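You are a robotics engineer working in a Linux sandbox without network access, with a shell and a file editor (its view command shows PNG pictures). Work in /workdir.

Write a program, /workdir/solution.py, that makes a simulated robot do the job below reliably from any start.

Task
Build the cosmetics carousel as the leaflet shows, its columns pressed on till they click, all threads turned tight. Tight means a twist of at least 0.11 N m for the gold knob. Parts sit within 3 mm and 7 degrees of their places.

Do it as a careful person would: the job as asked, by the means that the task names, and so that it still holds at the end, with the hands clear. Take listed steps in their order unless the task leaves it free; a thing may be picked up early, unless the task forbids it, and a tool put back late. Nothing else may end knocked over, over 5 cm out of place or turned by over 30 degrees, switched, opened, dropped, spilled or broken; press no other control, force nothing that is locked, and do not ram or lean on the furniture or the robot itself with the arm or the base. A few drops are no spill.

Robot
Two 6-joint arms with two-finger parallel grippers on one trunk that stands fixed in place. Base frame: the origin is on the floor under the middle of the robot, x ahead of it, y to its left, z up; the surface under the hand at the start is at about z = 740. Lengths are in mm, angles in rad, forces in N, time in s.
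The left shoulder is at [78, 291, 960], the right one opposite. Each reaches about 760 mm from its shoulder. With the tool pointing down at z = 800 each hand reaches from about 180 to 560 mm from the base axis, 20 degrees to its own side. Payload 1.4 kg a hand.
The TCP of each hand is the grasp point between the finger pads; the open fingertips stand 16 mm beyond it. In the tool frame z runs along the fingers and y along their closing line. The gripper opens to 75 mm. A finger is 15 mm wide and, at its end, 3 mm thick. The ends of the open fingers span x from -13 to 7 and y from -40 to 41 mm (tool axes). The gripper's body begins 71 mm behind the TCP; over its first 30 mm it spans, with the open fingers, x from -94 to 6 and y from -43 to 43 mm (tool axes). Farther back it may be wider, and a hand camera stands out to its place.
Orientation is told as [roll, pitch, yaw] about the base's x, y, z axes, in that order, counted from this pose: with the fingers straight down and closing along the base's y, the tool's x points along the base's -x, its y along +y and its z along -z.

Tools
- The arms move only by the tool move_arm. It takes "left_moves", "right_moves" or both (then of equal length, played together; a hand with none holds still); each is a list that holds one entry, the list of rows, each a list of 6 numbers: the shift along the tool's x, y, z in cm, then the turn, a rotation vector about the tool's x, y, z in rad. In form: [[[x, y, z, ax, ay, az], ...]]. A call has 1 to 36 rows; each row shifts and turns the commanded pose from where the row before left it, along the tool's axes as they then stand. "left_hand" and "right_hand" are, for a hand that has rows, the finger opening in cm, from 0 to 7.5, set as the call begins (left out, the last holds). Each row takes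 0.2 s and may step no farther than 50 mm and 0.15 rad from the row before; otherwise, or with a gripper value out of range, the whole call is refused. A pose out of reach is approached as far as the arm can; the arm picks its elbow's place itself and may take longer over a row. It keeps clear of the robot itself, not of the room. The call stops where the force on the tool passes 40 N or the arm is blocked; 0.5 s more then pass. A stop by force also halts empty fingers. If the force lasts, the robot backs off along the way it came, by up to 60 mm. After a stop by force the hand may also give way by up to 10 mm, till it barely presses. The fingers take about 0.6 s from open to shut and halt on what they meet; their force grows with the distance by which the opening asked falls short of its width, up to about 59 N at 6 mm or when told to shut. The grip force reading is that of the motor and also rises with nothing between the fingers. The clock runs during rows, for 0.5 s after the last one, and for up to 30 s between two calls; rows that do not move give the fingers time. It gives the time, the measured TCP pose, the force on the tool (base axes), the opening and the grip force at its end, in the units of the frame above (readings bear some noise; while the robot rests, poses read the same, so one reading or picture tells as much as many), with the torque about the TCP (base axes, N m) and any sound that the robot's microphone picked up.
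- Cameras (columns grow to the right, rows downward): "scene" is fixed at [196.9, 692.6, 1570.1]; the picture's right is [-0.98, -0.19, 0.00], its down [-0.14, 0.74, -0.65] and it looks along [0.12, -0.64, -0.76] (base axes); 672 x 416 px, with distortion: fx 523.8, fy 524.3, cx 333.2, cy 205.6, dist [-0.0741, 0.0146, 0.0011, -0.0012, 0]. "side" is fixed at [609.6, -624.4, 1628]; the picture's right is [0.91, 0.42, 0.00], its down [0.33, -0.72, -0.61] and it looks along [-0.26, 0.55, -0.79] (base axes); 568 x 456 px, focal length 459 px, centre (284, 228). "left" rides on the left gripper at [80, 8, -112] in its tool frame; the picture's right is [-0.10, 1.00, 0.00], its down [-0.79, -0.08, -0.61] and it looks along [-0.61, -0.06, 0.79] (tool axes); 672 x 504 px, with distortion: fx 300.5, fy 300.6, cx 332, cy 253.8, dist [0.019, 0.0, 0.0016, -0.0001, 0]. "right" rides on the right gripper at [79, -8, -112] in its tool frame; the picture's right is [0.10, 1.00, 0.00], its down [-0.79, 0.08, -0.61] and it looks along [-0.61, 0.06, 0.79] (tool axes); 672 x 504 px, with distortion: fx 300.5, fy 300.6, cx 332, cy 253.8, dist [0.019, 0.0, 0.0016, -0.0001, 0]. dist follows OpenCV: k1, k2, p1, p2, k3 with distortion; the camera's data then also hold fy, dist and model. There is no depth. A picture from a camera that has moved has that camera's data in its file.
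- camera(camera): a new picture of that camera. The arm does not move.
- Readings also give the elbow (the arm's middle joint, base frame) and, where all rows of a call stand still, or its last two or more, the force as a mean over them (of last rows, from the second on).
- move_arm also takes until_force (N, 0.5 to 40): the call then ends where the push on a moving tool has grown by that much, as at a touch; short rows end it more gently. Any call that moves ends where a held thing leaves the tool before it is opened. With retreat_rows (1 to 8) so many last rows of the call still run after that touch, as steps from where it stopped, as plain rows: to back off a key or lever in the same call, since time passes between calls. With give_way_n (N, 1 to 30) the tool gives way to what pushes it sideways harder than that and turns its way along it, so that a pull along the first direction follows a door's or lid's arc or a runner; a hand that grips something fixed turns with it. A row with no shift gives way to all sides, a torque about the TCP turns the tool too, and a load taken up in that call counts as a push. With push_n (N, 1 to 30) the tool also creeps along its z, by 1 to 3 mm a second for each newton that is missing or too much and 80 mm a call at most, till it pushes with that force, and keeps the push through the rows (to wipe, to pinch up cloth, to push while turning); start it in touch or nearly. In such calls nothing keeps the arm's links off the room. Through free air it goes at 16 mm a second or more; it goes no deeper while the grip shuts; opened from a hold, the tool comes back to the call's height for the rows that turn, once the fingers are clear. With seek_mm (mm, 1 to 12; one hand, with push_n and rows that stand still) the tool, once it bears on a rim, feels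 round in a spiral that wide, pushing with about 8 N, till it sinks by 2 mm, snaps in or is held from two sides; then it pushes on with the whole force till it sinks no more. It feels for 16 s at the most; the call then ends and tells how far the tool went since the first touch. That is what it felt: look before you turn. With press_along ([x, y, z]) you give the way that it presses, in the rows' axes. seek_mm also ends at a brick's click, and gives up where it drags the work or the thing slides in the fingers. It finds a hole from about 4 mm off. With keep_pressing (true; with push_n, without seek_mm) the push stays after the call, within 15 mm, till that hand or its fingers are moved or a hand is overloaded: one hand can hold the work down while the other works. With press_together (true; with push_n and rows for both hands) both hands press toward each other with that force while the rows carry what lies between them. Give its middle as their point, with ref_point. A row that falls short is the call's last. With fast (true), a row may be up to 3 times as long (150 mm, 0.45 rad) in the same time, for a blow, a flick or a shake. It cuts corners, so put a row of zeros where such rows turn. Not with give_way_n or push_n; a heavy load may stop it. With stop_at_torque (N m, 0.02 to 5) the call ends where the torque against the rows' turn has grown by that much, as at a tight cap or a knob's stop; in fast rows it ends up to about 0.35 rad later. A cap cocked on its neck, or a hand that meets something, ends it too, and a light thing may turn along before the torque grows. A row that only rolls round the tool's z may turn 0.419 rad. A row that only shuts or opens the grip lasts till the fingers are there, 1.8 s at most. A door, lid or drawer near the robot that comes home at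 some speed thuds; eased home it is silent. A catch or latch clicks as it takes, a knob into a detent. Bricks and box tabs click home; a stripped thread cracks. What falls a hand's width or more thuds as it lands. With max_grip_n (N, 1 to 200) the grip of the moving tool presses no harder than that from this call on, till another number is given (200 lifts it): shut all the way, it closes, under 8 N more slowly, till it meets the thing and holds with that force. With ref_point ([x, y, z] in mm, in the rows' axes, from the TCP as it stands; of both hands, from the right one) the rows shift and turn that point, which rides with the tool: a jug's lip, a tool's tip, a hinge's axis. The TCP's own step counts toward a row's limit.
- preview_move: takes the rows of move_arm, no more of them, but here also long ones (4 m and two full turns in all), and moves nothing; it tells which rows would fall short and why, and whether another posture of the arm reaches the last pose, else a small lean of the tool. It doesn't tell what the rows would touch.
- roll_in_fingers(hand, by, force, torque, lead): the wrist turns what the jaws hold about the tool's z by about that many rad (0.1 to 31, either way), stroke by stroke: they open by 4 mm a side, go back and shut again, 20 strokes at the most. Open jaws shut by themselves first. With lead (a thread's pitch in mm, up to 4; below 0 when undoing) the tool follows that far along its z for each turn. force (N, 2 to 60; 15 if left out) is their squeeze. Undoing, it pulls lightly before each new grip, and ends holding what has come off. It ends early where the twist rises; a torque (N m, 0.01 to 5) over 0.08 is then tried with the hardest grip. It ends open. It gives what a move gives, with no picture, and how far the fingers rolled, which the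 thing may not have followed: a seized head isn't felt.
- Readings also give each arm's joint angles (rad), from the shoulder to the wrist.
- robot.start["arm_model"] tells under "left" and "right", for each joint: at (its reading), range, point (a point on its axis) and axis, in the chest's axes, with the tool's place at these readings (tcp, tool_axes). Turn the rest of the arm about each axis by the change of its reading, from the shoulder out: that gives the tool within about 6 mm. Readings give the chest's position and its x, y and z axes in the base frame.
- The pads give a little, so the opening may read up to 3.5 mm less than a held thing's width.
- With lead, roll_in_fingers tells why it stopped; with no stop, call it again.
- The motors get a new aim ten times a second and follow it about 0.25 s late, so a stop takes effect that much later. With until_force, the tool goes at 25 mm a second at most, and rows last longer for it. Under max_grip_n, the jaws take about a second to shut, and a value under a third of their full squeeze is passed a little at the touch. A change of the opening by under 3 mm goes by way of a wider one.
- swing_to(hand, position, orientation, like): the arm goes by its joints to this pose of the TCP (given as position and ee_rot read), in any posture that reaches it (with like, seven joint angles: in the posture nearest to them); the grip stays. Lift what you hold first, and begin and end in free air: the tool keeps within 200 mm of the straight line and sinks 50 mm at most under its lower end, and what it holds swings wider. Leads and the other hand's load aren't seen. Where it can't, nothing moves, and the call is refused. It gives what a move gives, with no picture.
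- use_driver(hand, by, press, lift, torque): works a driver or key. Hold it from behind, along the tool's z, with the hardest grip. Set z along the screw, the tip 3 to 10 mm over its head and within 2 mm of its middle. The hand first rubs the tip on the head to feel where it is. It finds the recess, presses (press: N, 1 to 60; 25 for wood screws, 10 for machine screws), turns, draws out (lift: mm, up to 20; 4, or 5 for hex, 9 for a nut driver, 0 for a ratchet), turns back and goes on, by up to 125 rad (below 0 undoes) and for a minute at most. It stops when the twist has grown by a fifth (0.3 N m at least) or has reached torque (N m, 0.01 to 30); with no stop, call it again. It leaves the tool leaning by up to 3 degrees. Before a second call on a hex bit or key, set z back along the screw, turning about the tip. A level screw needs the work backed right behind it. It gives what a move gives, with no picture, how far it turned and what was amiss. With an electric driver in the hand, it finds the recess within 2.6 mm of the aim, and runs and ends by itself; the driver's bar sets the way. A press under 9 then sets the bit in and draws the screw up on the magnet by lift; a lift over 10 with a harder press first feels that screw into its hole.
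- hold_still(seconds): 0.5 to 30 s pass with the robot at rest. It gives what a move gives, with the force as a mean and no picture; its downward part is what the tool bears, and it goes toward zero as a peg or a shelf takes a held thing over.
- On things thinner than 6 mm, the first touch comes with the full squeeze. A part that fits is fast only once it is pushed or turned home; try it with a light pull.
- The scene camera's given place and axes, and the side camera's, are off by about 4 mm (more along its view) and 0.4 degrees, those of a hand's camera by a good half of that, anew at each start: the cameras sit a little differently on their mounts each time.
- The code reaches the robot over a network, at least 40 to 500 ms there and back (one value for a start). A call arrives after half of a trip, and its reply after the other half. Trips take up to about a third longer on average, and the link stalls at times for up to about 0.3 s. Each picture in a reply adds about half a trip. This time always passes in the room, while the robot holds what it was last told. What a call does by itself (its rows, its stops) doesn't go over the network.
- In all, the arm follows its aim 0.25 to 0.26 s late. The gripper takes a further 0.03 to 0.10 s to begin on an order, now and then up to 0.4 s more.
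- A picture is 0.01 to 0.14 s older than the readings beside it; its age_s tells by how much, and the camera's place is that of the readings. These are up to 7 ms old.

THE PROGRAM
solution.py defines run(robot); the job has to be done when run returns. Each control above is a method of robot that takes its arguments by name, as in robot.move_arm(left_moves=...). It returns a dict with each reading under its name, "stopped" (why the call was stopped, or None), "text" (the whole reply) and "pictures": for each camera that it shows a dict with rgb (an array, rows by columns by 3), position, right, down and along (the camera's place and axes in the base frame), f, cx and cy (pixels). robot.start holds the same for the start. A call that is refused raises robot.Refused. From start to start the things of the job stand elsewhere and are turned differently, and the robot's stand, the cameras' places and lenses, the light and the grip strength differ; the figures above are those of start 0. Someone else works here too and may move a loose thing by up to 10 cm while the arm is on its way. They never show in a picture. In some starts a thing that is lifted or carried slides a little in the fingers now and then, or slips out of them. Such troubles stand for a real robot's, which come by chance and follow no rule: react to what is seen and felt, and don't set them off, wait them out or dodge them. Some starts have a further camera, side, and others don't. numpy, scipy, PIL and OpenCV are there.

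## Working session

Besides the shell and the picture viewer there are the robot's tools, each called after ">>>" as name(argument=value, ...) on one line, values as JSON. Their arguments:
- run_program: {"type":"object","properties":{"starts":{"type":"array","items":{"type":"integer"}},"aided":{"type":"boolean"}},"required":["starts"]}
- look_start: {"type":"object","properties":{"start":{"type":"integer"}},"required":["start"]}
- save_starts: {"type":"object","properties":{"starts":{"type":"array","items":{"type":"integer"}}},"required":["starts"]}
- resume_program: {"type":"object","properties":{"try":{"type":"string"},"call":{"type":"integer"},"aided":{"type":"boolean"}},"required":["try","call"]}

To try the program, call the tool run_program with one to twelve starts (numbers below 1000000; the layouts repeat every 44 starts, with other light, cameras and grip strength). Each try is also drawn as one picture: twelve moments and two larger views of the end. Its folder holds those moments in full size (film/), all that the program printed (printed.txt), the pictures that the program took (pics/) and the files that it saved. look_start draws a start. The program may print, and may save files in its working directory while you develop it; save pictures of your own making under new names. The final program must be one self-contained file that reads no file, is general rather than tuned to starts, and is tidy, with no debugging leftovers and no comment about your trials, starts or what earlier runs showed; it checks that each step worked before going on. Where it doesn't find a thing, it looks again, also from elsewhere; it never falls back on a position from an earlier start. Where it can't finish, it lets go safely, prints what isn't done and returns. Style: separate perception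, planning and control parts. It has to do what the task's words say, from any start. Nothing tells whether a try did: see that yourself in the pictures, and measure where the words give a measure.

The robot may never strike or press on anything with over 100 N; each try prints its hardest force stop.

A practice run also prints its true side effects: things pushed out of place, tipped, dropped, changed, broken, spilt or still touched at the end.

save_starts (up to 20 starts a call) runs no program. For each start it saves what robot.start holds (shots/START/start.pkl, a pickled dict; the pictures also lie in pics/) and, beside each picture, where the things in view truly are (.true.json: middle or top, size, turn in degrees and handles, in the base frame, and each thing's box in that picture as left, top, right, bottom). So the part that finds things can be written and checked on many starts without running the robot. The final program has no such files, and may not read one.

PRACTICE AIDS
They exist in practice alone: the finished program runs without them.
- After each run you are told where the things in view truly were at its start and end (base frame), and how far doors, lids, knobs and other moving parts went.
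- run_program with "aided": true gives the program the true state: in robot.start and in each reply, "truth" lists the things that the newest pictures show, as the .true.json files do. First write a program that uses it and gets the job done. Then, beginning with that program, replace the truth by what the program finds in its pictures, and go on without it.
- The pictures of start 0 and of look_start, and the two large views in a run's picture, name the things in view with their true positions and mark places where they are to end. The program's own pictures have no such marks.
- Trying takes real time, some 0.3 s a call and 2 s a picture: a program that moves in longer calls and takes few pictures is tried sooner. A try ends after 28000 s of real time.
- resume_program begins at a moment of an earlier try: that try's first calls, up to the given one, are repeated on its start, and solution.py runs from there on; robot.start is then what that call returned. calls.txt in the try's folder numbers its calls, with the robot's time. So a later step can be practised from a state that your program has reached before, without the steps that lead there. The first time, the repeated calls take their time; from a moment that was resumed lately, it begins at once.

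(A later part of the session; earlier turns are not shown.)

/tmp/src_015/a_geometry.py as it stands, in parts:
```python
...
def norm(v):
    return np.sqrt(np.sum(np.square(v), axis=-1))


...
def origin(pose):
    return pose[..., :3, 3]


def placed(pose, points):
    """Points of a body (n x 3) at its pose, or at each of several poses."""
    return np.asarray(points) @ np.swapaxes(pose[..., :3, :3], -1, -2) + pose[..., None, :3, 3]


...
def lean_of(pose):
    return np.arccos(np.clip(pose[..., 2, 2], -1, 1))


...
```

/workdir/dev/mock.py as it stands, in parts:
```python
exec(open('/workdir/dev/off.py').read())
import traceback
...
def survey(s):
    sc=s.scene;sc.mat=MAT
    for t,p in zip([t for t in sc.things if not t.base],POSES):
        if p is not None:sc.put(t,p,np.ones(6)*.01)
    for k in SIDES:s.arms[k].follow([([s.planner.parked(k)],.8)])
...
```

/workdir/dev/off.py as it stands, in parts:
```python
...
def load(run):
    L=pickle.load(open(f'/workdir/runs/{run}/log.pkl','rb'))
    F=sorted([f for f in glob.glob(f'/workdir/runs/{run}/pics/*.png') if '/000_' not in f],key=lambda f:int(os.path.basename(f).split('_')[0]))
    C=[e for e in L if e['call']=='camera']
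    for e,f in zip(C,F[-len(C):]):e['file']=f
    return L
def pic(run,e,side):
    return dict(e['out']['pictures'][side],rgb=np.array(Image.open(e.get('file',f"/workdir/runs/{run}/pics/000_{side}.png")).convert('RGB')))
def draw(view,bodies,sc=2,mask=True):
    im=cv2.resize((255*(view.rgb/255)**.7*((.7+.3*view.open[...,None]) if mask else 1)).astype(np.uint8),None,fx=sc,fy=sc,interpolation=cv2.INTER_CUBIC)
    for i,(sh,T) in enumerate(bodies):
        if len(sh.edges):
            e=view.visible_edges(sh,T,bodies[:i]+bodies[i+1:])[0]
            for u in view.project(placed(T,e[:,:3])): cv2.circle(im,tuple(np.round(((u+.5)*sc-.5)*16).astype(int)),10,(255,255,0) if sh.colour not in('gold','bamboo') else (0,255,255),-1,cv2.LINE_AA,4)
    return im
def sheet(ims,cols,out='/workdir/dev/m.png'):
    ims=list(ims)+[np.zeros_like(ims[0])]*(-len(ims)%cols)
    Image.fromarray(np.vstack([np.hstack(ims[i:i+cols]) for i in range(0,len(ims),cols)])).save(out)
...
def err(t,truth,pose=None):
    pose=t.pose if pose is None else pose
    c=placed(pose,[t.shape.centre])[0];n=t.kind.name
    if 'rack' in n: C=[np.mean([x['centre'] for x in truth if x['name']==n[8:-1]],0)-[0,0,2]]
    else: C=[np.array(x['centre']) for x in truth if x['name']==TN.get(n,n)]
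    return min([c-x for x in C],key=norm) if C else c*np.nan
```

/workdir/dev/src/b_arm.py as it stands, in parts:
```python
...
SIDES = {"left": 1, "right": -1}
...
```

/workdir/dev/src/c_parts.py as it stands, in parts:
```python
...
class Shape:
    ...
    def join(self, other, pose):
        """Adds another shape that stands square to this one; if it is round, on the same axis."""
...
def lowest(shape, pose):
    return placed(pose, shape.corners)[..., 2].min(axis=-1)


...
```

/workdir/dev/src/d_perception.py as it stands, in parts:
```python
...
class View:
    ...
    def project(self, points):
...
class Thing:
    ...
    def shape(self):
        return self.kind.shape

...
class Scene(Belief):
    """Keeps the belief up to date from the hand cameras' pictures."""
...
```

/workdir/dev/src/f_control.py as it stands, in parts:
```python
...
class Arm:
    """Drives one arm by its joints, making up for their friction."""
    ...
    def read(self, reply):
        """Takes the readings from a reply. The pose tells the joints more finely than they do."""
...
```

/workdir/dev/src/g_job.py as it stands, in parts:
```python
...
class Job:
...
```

View /workdir/dev/m.png

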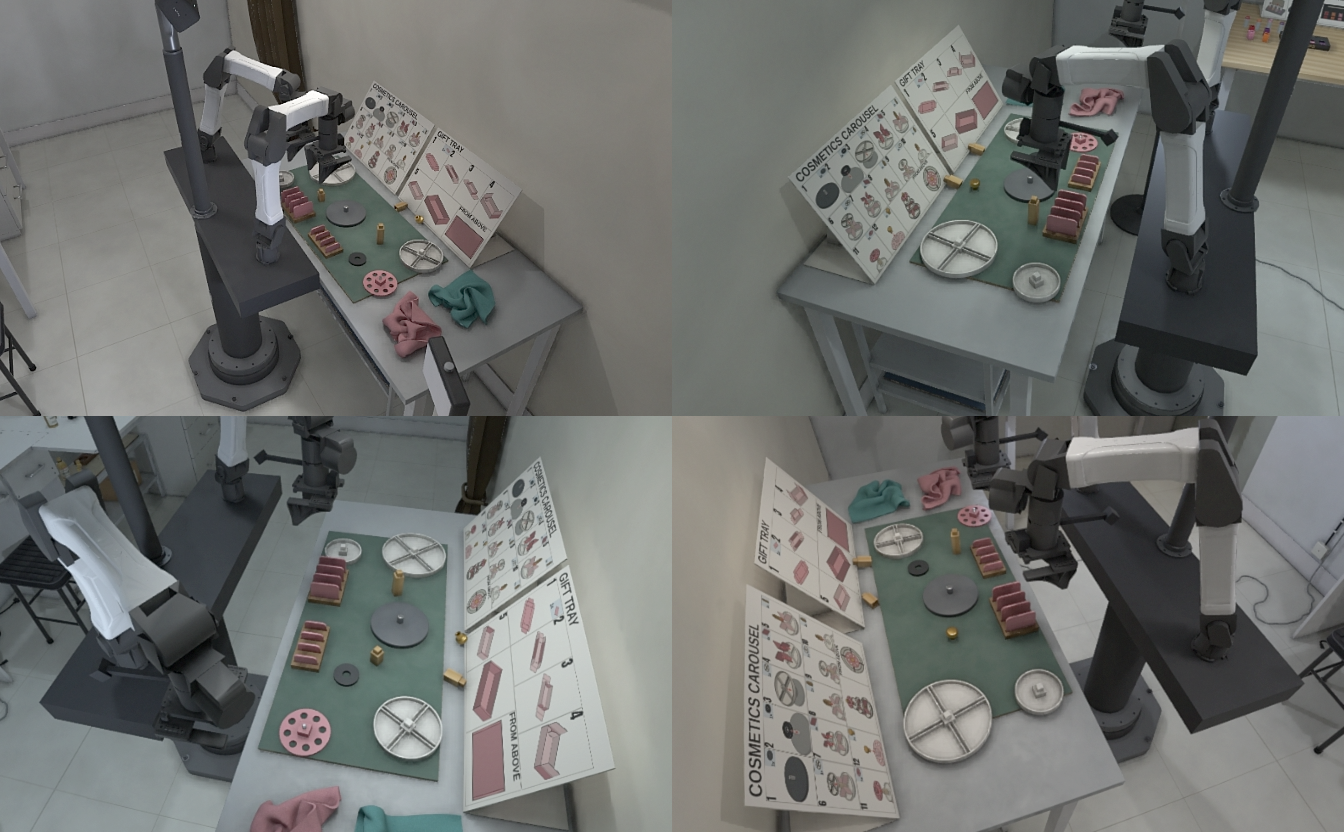

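```bash
cd /workdir; grep -l "\.sur" dev/*.py; cat $(grep -l "\.sur" dev/t*.py | tail -1); ls dev/sur
```

```text
dev/ba.py
dev/e7.py
dev/mock.py
dev/t3.py
dev/t5.py
dev/t6.py
__name__='x';exec(open('/workdir/dev/t2.py').read())
ims=[]
for run in sorted(glob.glob('../runs/011*')):
    run=os.path.basename(run);sc,V,truth,L=setup(run);S=pickle.load(open(f'/tmp/{run}.sur','rb'))
    for s in SIDES:sc.linkages[s]=Linkage(s,sc.linkages[s].mount,S['err'][s])
    for v in V:v.locate(sc.linkages[v.side])
    M=[v.open for v in V];P=FLOOR+MAT_TOP*UP
    g=colour_share(V,'green',P,M);p=colour_share(V,'pink',P+25*UP,M);b=colour_share(V,'bamboo',P+14*UP,M)
    m=cv2.morphologyEx((g>.45).astype(np.uint8),cv2.MORPH_OPEN,np.ones((4,4)))
    r=cv2.minAreaRect(FLOOR[m>0][:,:2].astype(np.float32));f=[t for t in truth if 'foot' in t['name']][0]
    print(run[9:],np.round(r[0]),np.round(r[1]),round(r[2],1),np.round(np.array(f['centre'][:2])-r[0]))
    ims.append((255*np.dstack([p,g,b]))[::-1,::-1].astype(np.uint8))
sheet(ims,3)
011_start0.sur
011_start10.sur
011_start13.sur
011_start16.sur
011_start20.sur
011_start21.sur
011_start26.sur
011_start3.sur
011_start37.sur
011_start38.sur
011_start39.sur
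011_start5.sur
```

```bash
cd /workdir; cat > dev/rs.py <<'E'
# rs.py RUN... : replays the survey with the current code; saves dev/sur/LAYOUT.sur
exec(open('/workdir/dev/off.py').read())
def replay(run):
    L=load(run);C=[e for e in L if e['call']=='camera'];st=dict(L[0]['out']);st['pictures']={s:pic(run,L[0],s) for s in SIDES}
    def picture(s):
        e=C.pop(0);assert e['side']==s.side;vars(s).update(q=e['q'],slack=e['slack'],gap=e['gap']);return pic(run,e,s.side)
    Arm.picture=picture;Arm.follow=lambda *a:None;V=[];ov=Scene.view
    def view(s,*a):V.append(ov(s,*a));return V[-1]
    Scene.view=view;job=Job(types.SimpleNamespace(start=st));job.hands.survey();Scene.view=ov
    return job,V[3::2],L
def crops(sc,V,t,c=None,n=8):
    c=placed(t.pose,[t.shape.centre])[0] if c is None else c;ims=[]
    for v in sorted(V,key=lambda v:norm(v.eye-c)):
        u=v.project(c).astype(int)
        if 0<u[0]<672 and 0<u[1]<362 and v.open[u[1],u[0]]:ims.append(cv2.getRectSubPix(draw(v,[(t.shape,t.pose)] if t.pose is not None else [],4,False),(160,160),(4.*u[0],4.*u[1])))
    return (ims+[np.zeros((160,160,3),np.uint8)]*n)[:n]
if sys.argv[0].endswith('rs.py'):
  ims=[];show=None
  for run in sys.argv[1:]:
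    if run.isupper():show=eval(run);continue
    t0=time.time();job,V,L=replay(run);sc=job.scene;n=int(run.split('start')[1])%44
    pickle.dump(dict(poses=[t.pose for t in sc.things if not t.base],mat=sc.mat[1],half=sc.mat[0].boxes[0][1]),open(f'/workdir/dev/sur/{n}.sur','wb'))
    tr=[x for e in L[:30] for x in e['out'].get('truth') or []];o=[]
    for t in sc.things:
        a=''.join(w[0] for w in t.kind.name.split())
        if t.pose is None:o.append(a+':LOST')
        elif not t.base and lean_of(t.pose)>.1:o.append(f'{a}:{origin(t.pose).round()} lean{np.degrees(lean_of(t.pose)):.0f} low{lowest(t.shape,t.pose):.0f}')
        elif tr and norm(err(t,tr))>6 and not t.base:o.append(f'{a}:err{err(t,tr).round()}')
    print(run,n,round(time.time()-t0),*o)
    if show:ims+=crops(sc,V,[t for t in sc.things if t.kind is show][-1]) if [t for t in sc.things if t.kind is show][-1].pose is not None else []
  if ims:sheet(ims,8)
E
python dev/rs.py 011_start0 011_start3 011_start5 011_start10 011_start13 011_start21 011_start26 015_start49 > /tmp/a 2>&1 &
python dev/rs.py 015_start54 015_start47 KNOB 011_start16 011_start38 011_start37 011_start39 011_start20; wait; cat /tmp/a
```

```text
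015_start54 10 46 lt:err[ 5. -6. -0.] mt:err[-1. -7. -0.] lc:[ 595. -324.  749.] lean59 low740 sc:err[ -11. -253.   -0.] sc:err[ 4. -5. -0.]
015_start47 3 38 f:err[-6.  0. -1.] lt:err[-6.  0. -0.] mt:err[-7. -0. -0.] bp:err[-7.  0.  0.] st:[246. 283. 748.] lean9 low740 gr:err[-6.  0. -0.] lc:err[-6.  0. -0.] sc:err[-120.   86.   -0.] sc:err[-6.  0. -0.]
Traceback (most recent call last):
  File "/workdir/dev/rs.py", line 21, in <module>
    t0=time.time();job,V,L=replay(run);sc=job.scene;n=int(run.split('start')[1])%44
                           ~~~~~~^^^^^
  File "/workdir/dev/rs.py", line 9, in replay
    Scene.view=view;job=Job(types.SimpleNamespace(start=st));job.hands.survey();Scene.view=ov
                                                             ~~~~~~~~~~~~~~~~^^
  File "/tmp/sol_5942.py", line 1784, in survey
    picture_from(side, planner.posture(side, 280, -0.25, 1000, 0, -0.08), 75)
    ~~~~~~~~~~~~^^^^^^^^^^^^^^^^^^^^^^^^^^^^^^^^^^^^^^^^^^^^^^^^^^^^^^^^^^^^^
  File "/tmp/sol_5942.py", line 1778, in picture_from
    picture = self.arms[side].picture()
  File "/workdir/dev/rs.py", line 6, in picture
    e=C.pop(0);assert e['side']==s.side;vars(s).update(q=e['q'],slack=e['slack'],gap=e['gap']);return pic(run,e,s.side)
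                      ^^^^^^^^^^^^^^^^^
AssertionError
numpy/_core/fromnumeric.py:3860: RuntimeWarning: Mean of empty slice.
  return _methods._mean(a, axis=axis, dtype=dtype,
numpy/_core/_methods.py:144: RuntimeWarning: invalid value encountered in scalar divide
  ret = ret.dtype.type(ret / rcount)
Traceback (most recent call last):
  File "/workdir/dev/rs.py", line 21, in <module>
    t0=time.time();job,V,L=replay(run);sc=job.scene;n=int(run.split('start')[1])%44
                           ~~~~~~^^^^^
  File "/workdir/dev/rs.py", line 9, in replay
    Scene.view=view;job=Job(types.SimpleNamespace(start=st));job.hands.survey();Scene.view=ov
                                                             ~~~~~~~~~~~~~~~~^^
  File "/tmp/sol_5943.py", line 1784, in survey
    picture_from(side, planner.posture(side, 280, -0.25, 1000, 0, -0.08), 75)
    ~~~~~~~~~~~~^^^^^^^^^^^^^^^^^^^^^^^^^^^^^^^^^^^^^^^^^^^^^^^^^^^^^^^^^^^^^
  File "/tmp/sol_5943.py", line 1778, in picture_from
    picture = self.arms[side].picture()
  File "/workdir/dev/rs.py", line 6, in picture
    e=C.pop(0);assert e['side']==s.side;vars(s).update(q=e['q'],slack=e['slack'],gap=e['gap']);return pic(run,e,s.side)
                      ^^^^^^^^^^^^^^^^^
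AssertionError
```

View /workdir/dev/m.png

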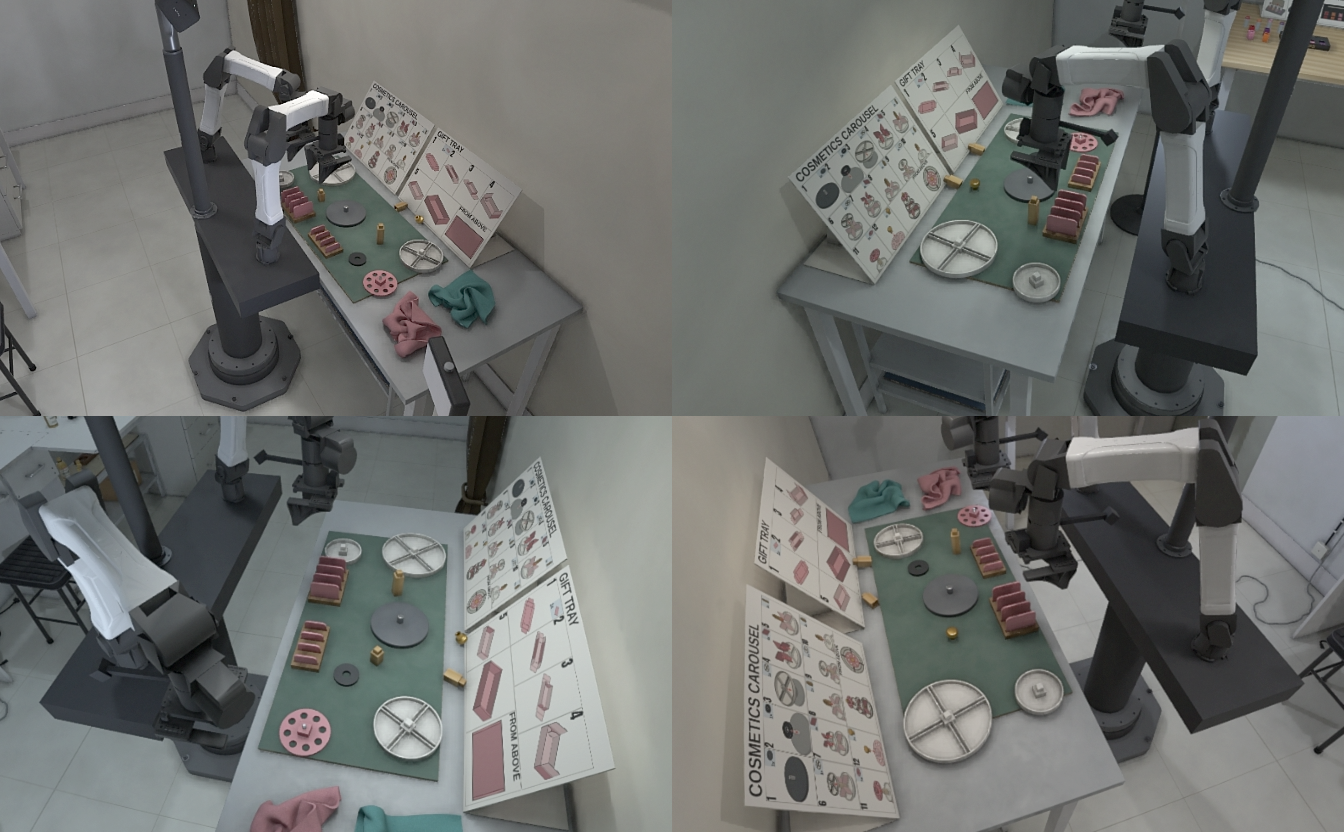

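```bash
cd /workdir; sed -i "s/e=C.pop(0);assert e\['side'\]==s.side;/e=C.pop([c['side'] for c in C].index(s.side));/; s/norm(err(t,tr))>6/t.kind is not SHORT_COLUMN and norm(err(t,tr))>10/" dev/rs.py
python dev/rs.py 011_start0 011_start5 011_start13 011_start21 011_start26 015_start49 > /tmp/a 2>&1 &
python dev/rs.py KNOB 011_start16 011_start38 011_start37 011_start39 011_start20 2>&1 | grep -v -i -E "warning|ret"; wait; grep -v -i -E "warning|ret" /tmp/a
```

```text
Traceback (most recent call last):
  File "/workdir/dev/rs.py", line 21, in <module>
    t0=time.time();job,V,L=replay(run);sc=job.scene;n=int(run.split('start')[1])%44
                           ~~~~~~^^^^^
  File "/workdir/dev/rs.py", line 9, in replay
    Scene.view=view;job=Job(types.SimpleNamespace(start=st));job.hands.survey();Scene.view=ov
                                                             ~~~~~~~~~~~~~~~~^^
  File "/tmp/sol_5969.py", line 1784, in survey
    picture_from(side, planner.posture(side, 280, -0.25, 1000, 0, -0.08), 75)
    ~~~~~~~~~~~~^^^^^^^^^^^^^^^^^^^^^^^^^^^^^^^^^^^^^^^^^^^^^^^^^^^^^^^^^^^^^
  File "/tmp/sol_5969.py", line 1778, in picture_from
    picture = self.arms[side].picture()
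  File "/workdir/dev/rs.py", line 6, in picture
KeyError: 'side'
Traceback (most recent call last):
  File "/workdir/dev/rs.py", line 21, in <module>
    t0=time.time();job,V,L=replay(run);sc=job.scene;n=int(run.split('start')[1])%44
                           ~~~~~~^^^^^
  File "/workdir/dev/rs.py", line 9, in replay
    Scene.view=view;job=Job(types.SimpleNamespace(start=st));job.hands.survey();Scene.view=ov
                                                             ~~~~~~~~~~~~~~~~^^
  File "/tmp/sol_5968.py", line 1784, in survey
    picture_from(side, planner.posture(side, 280, -0.25, 1000, 0, -0.08), 75)
    ~~~~~~~~~~~~^^^^^^^^^^^^^^^^^^^^^^^^^^^^^^^^^^^^^^^^^^^^^^^^^^^^^^^^^^^^^
  File "/tmp/sol_5968.py", line 1778, in picture_from
    picture = self.arms[side].picture()
  File "/workdir/dev/rs.py", line 6, in picture
KeyError: 'side'
```

View /workdir/dev/m.png

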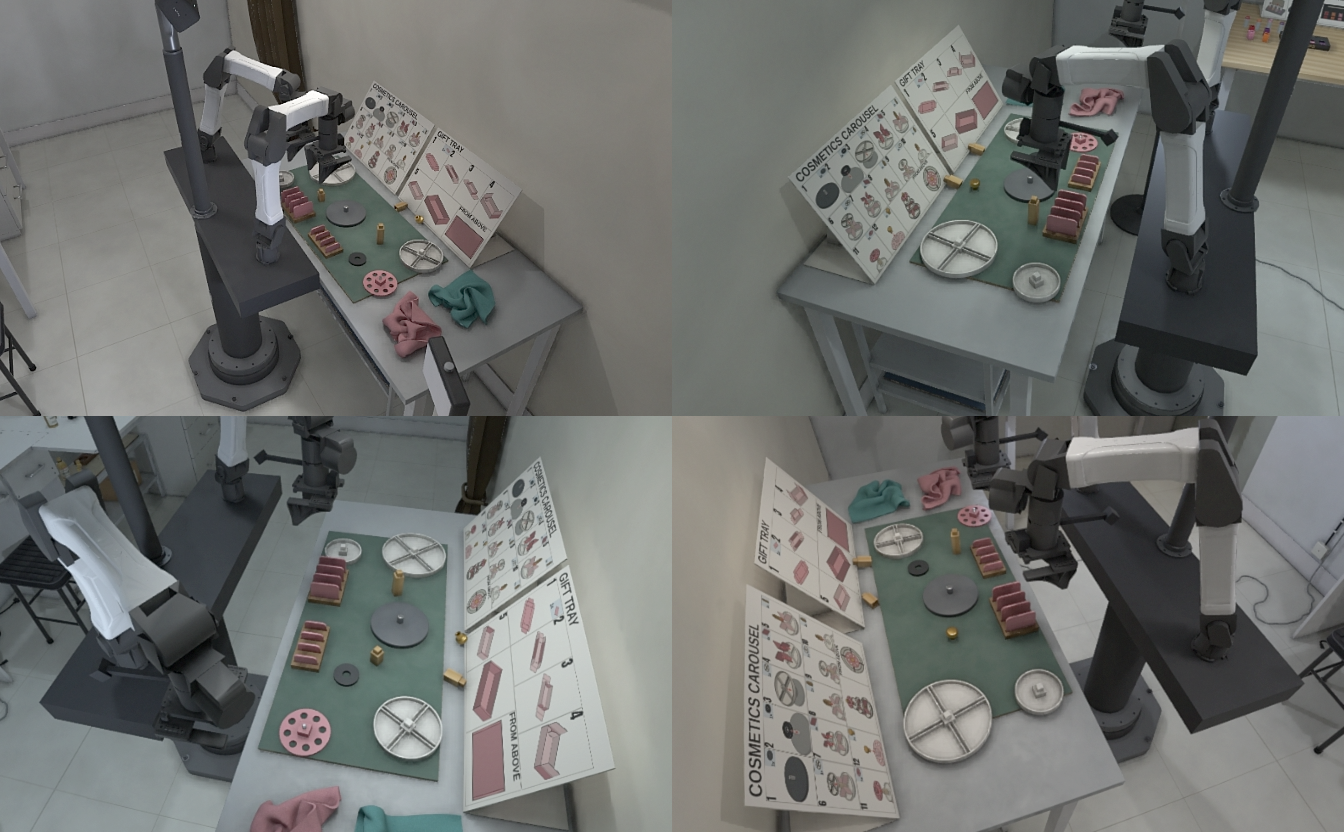

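```bash
cd /workdir; cat dev/src/*.py dev/hooks.py > solution.py; python -c "import solution"; rm -f trace.txt
```

```text
(no output)
```

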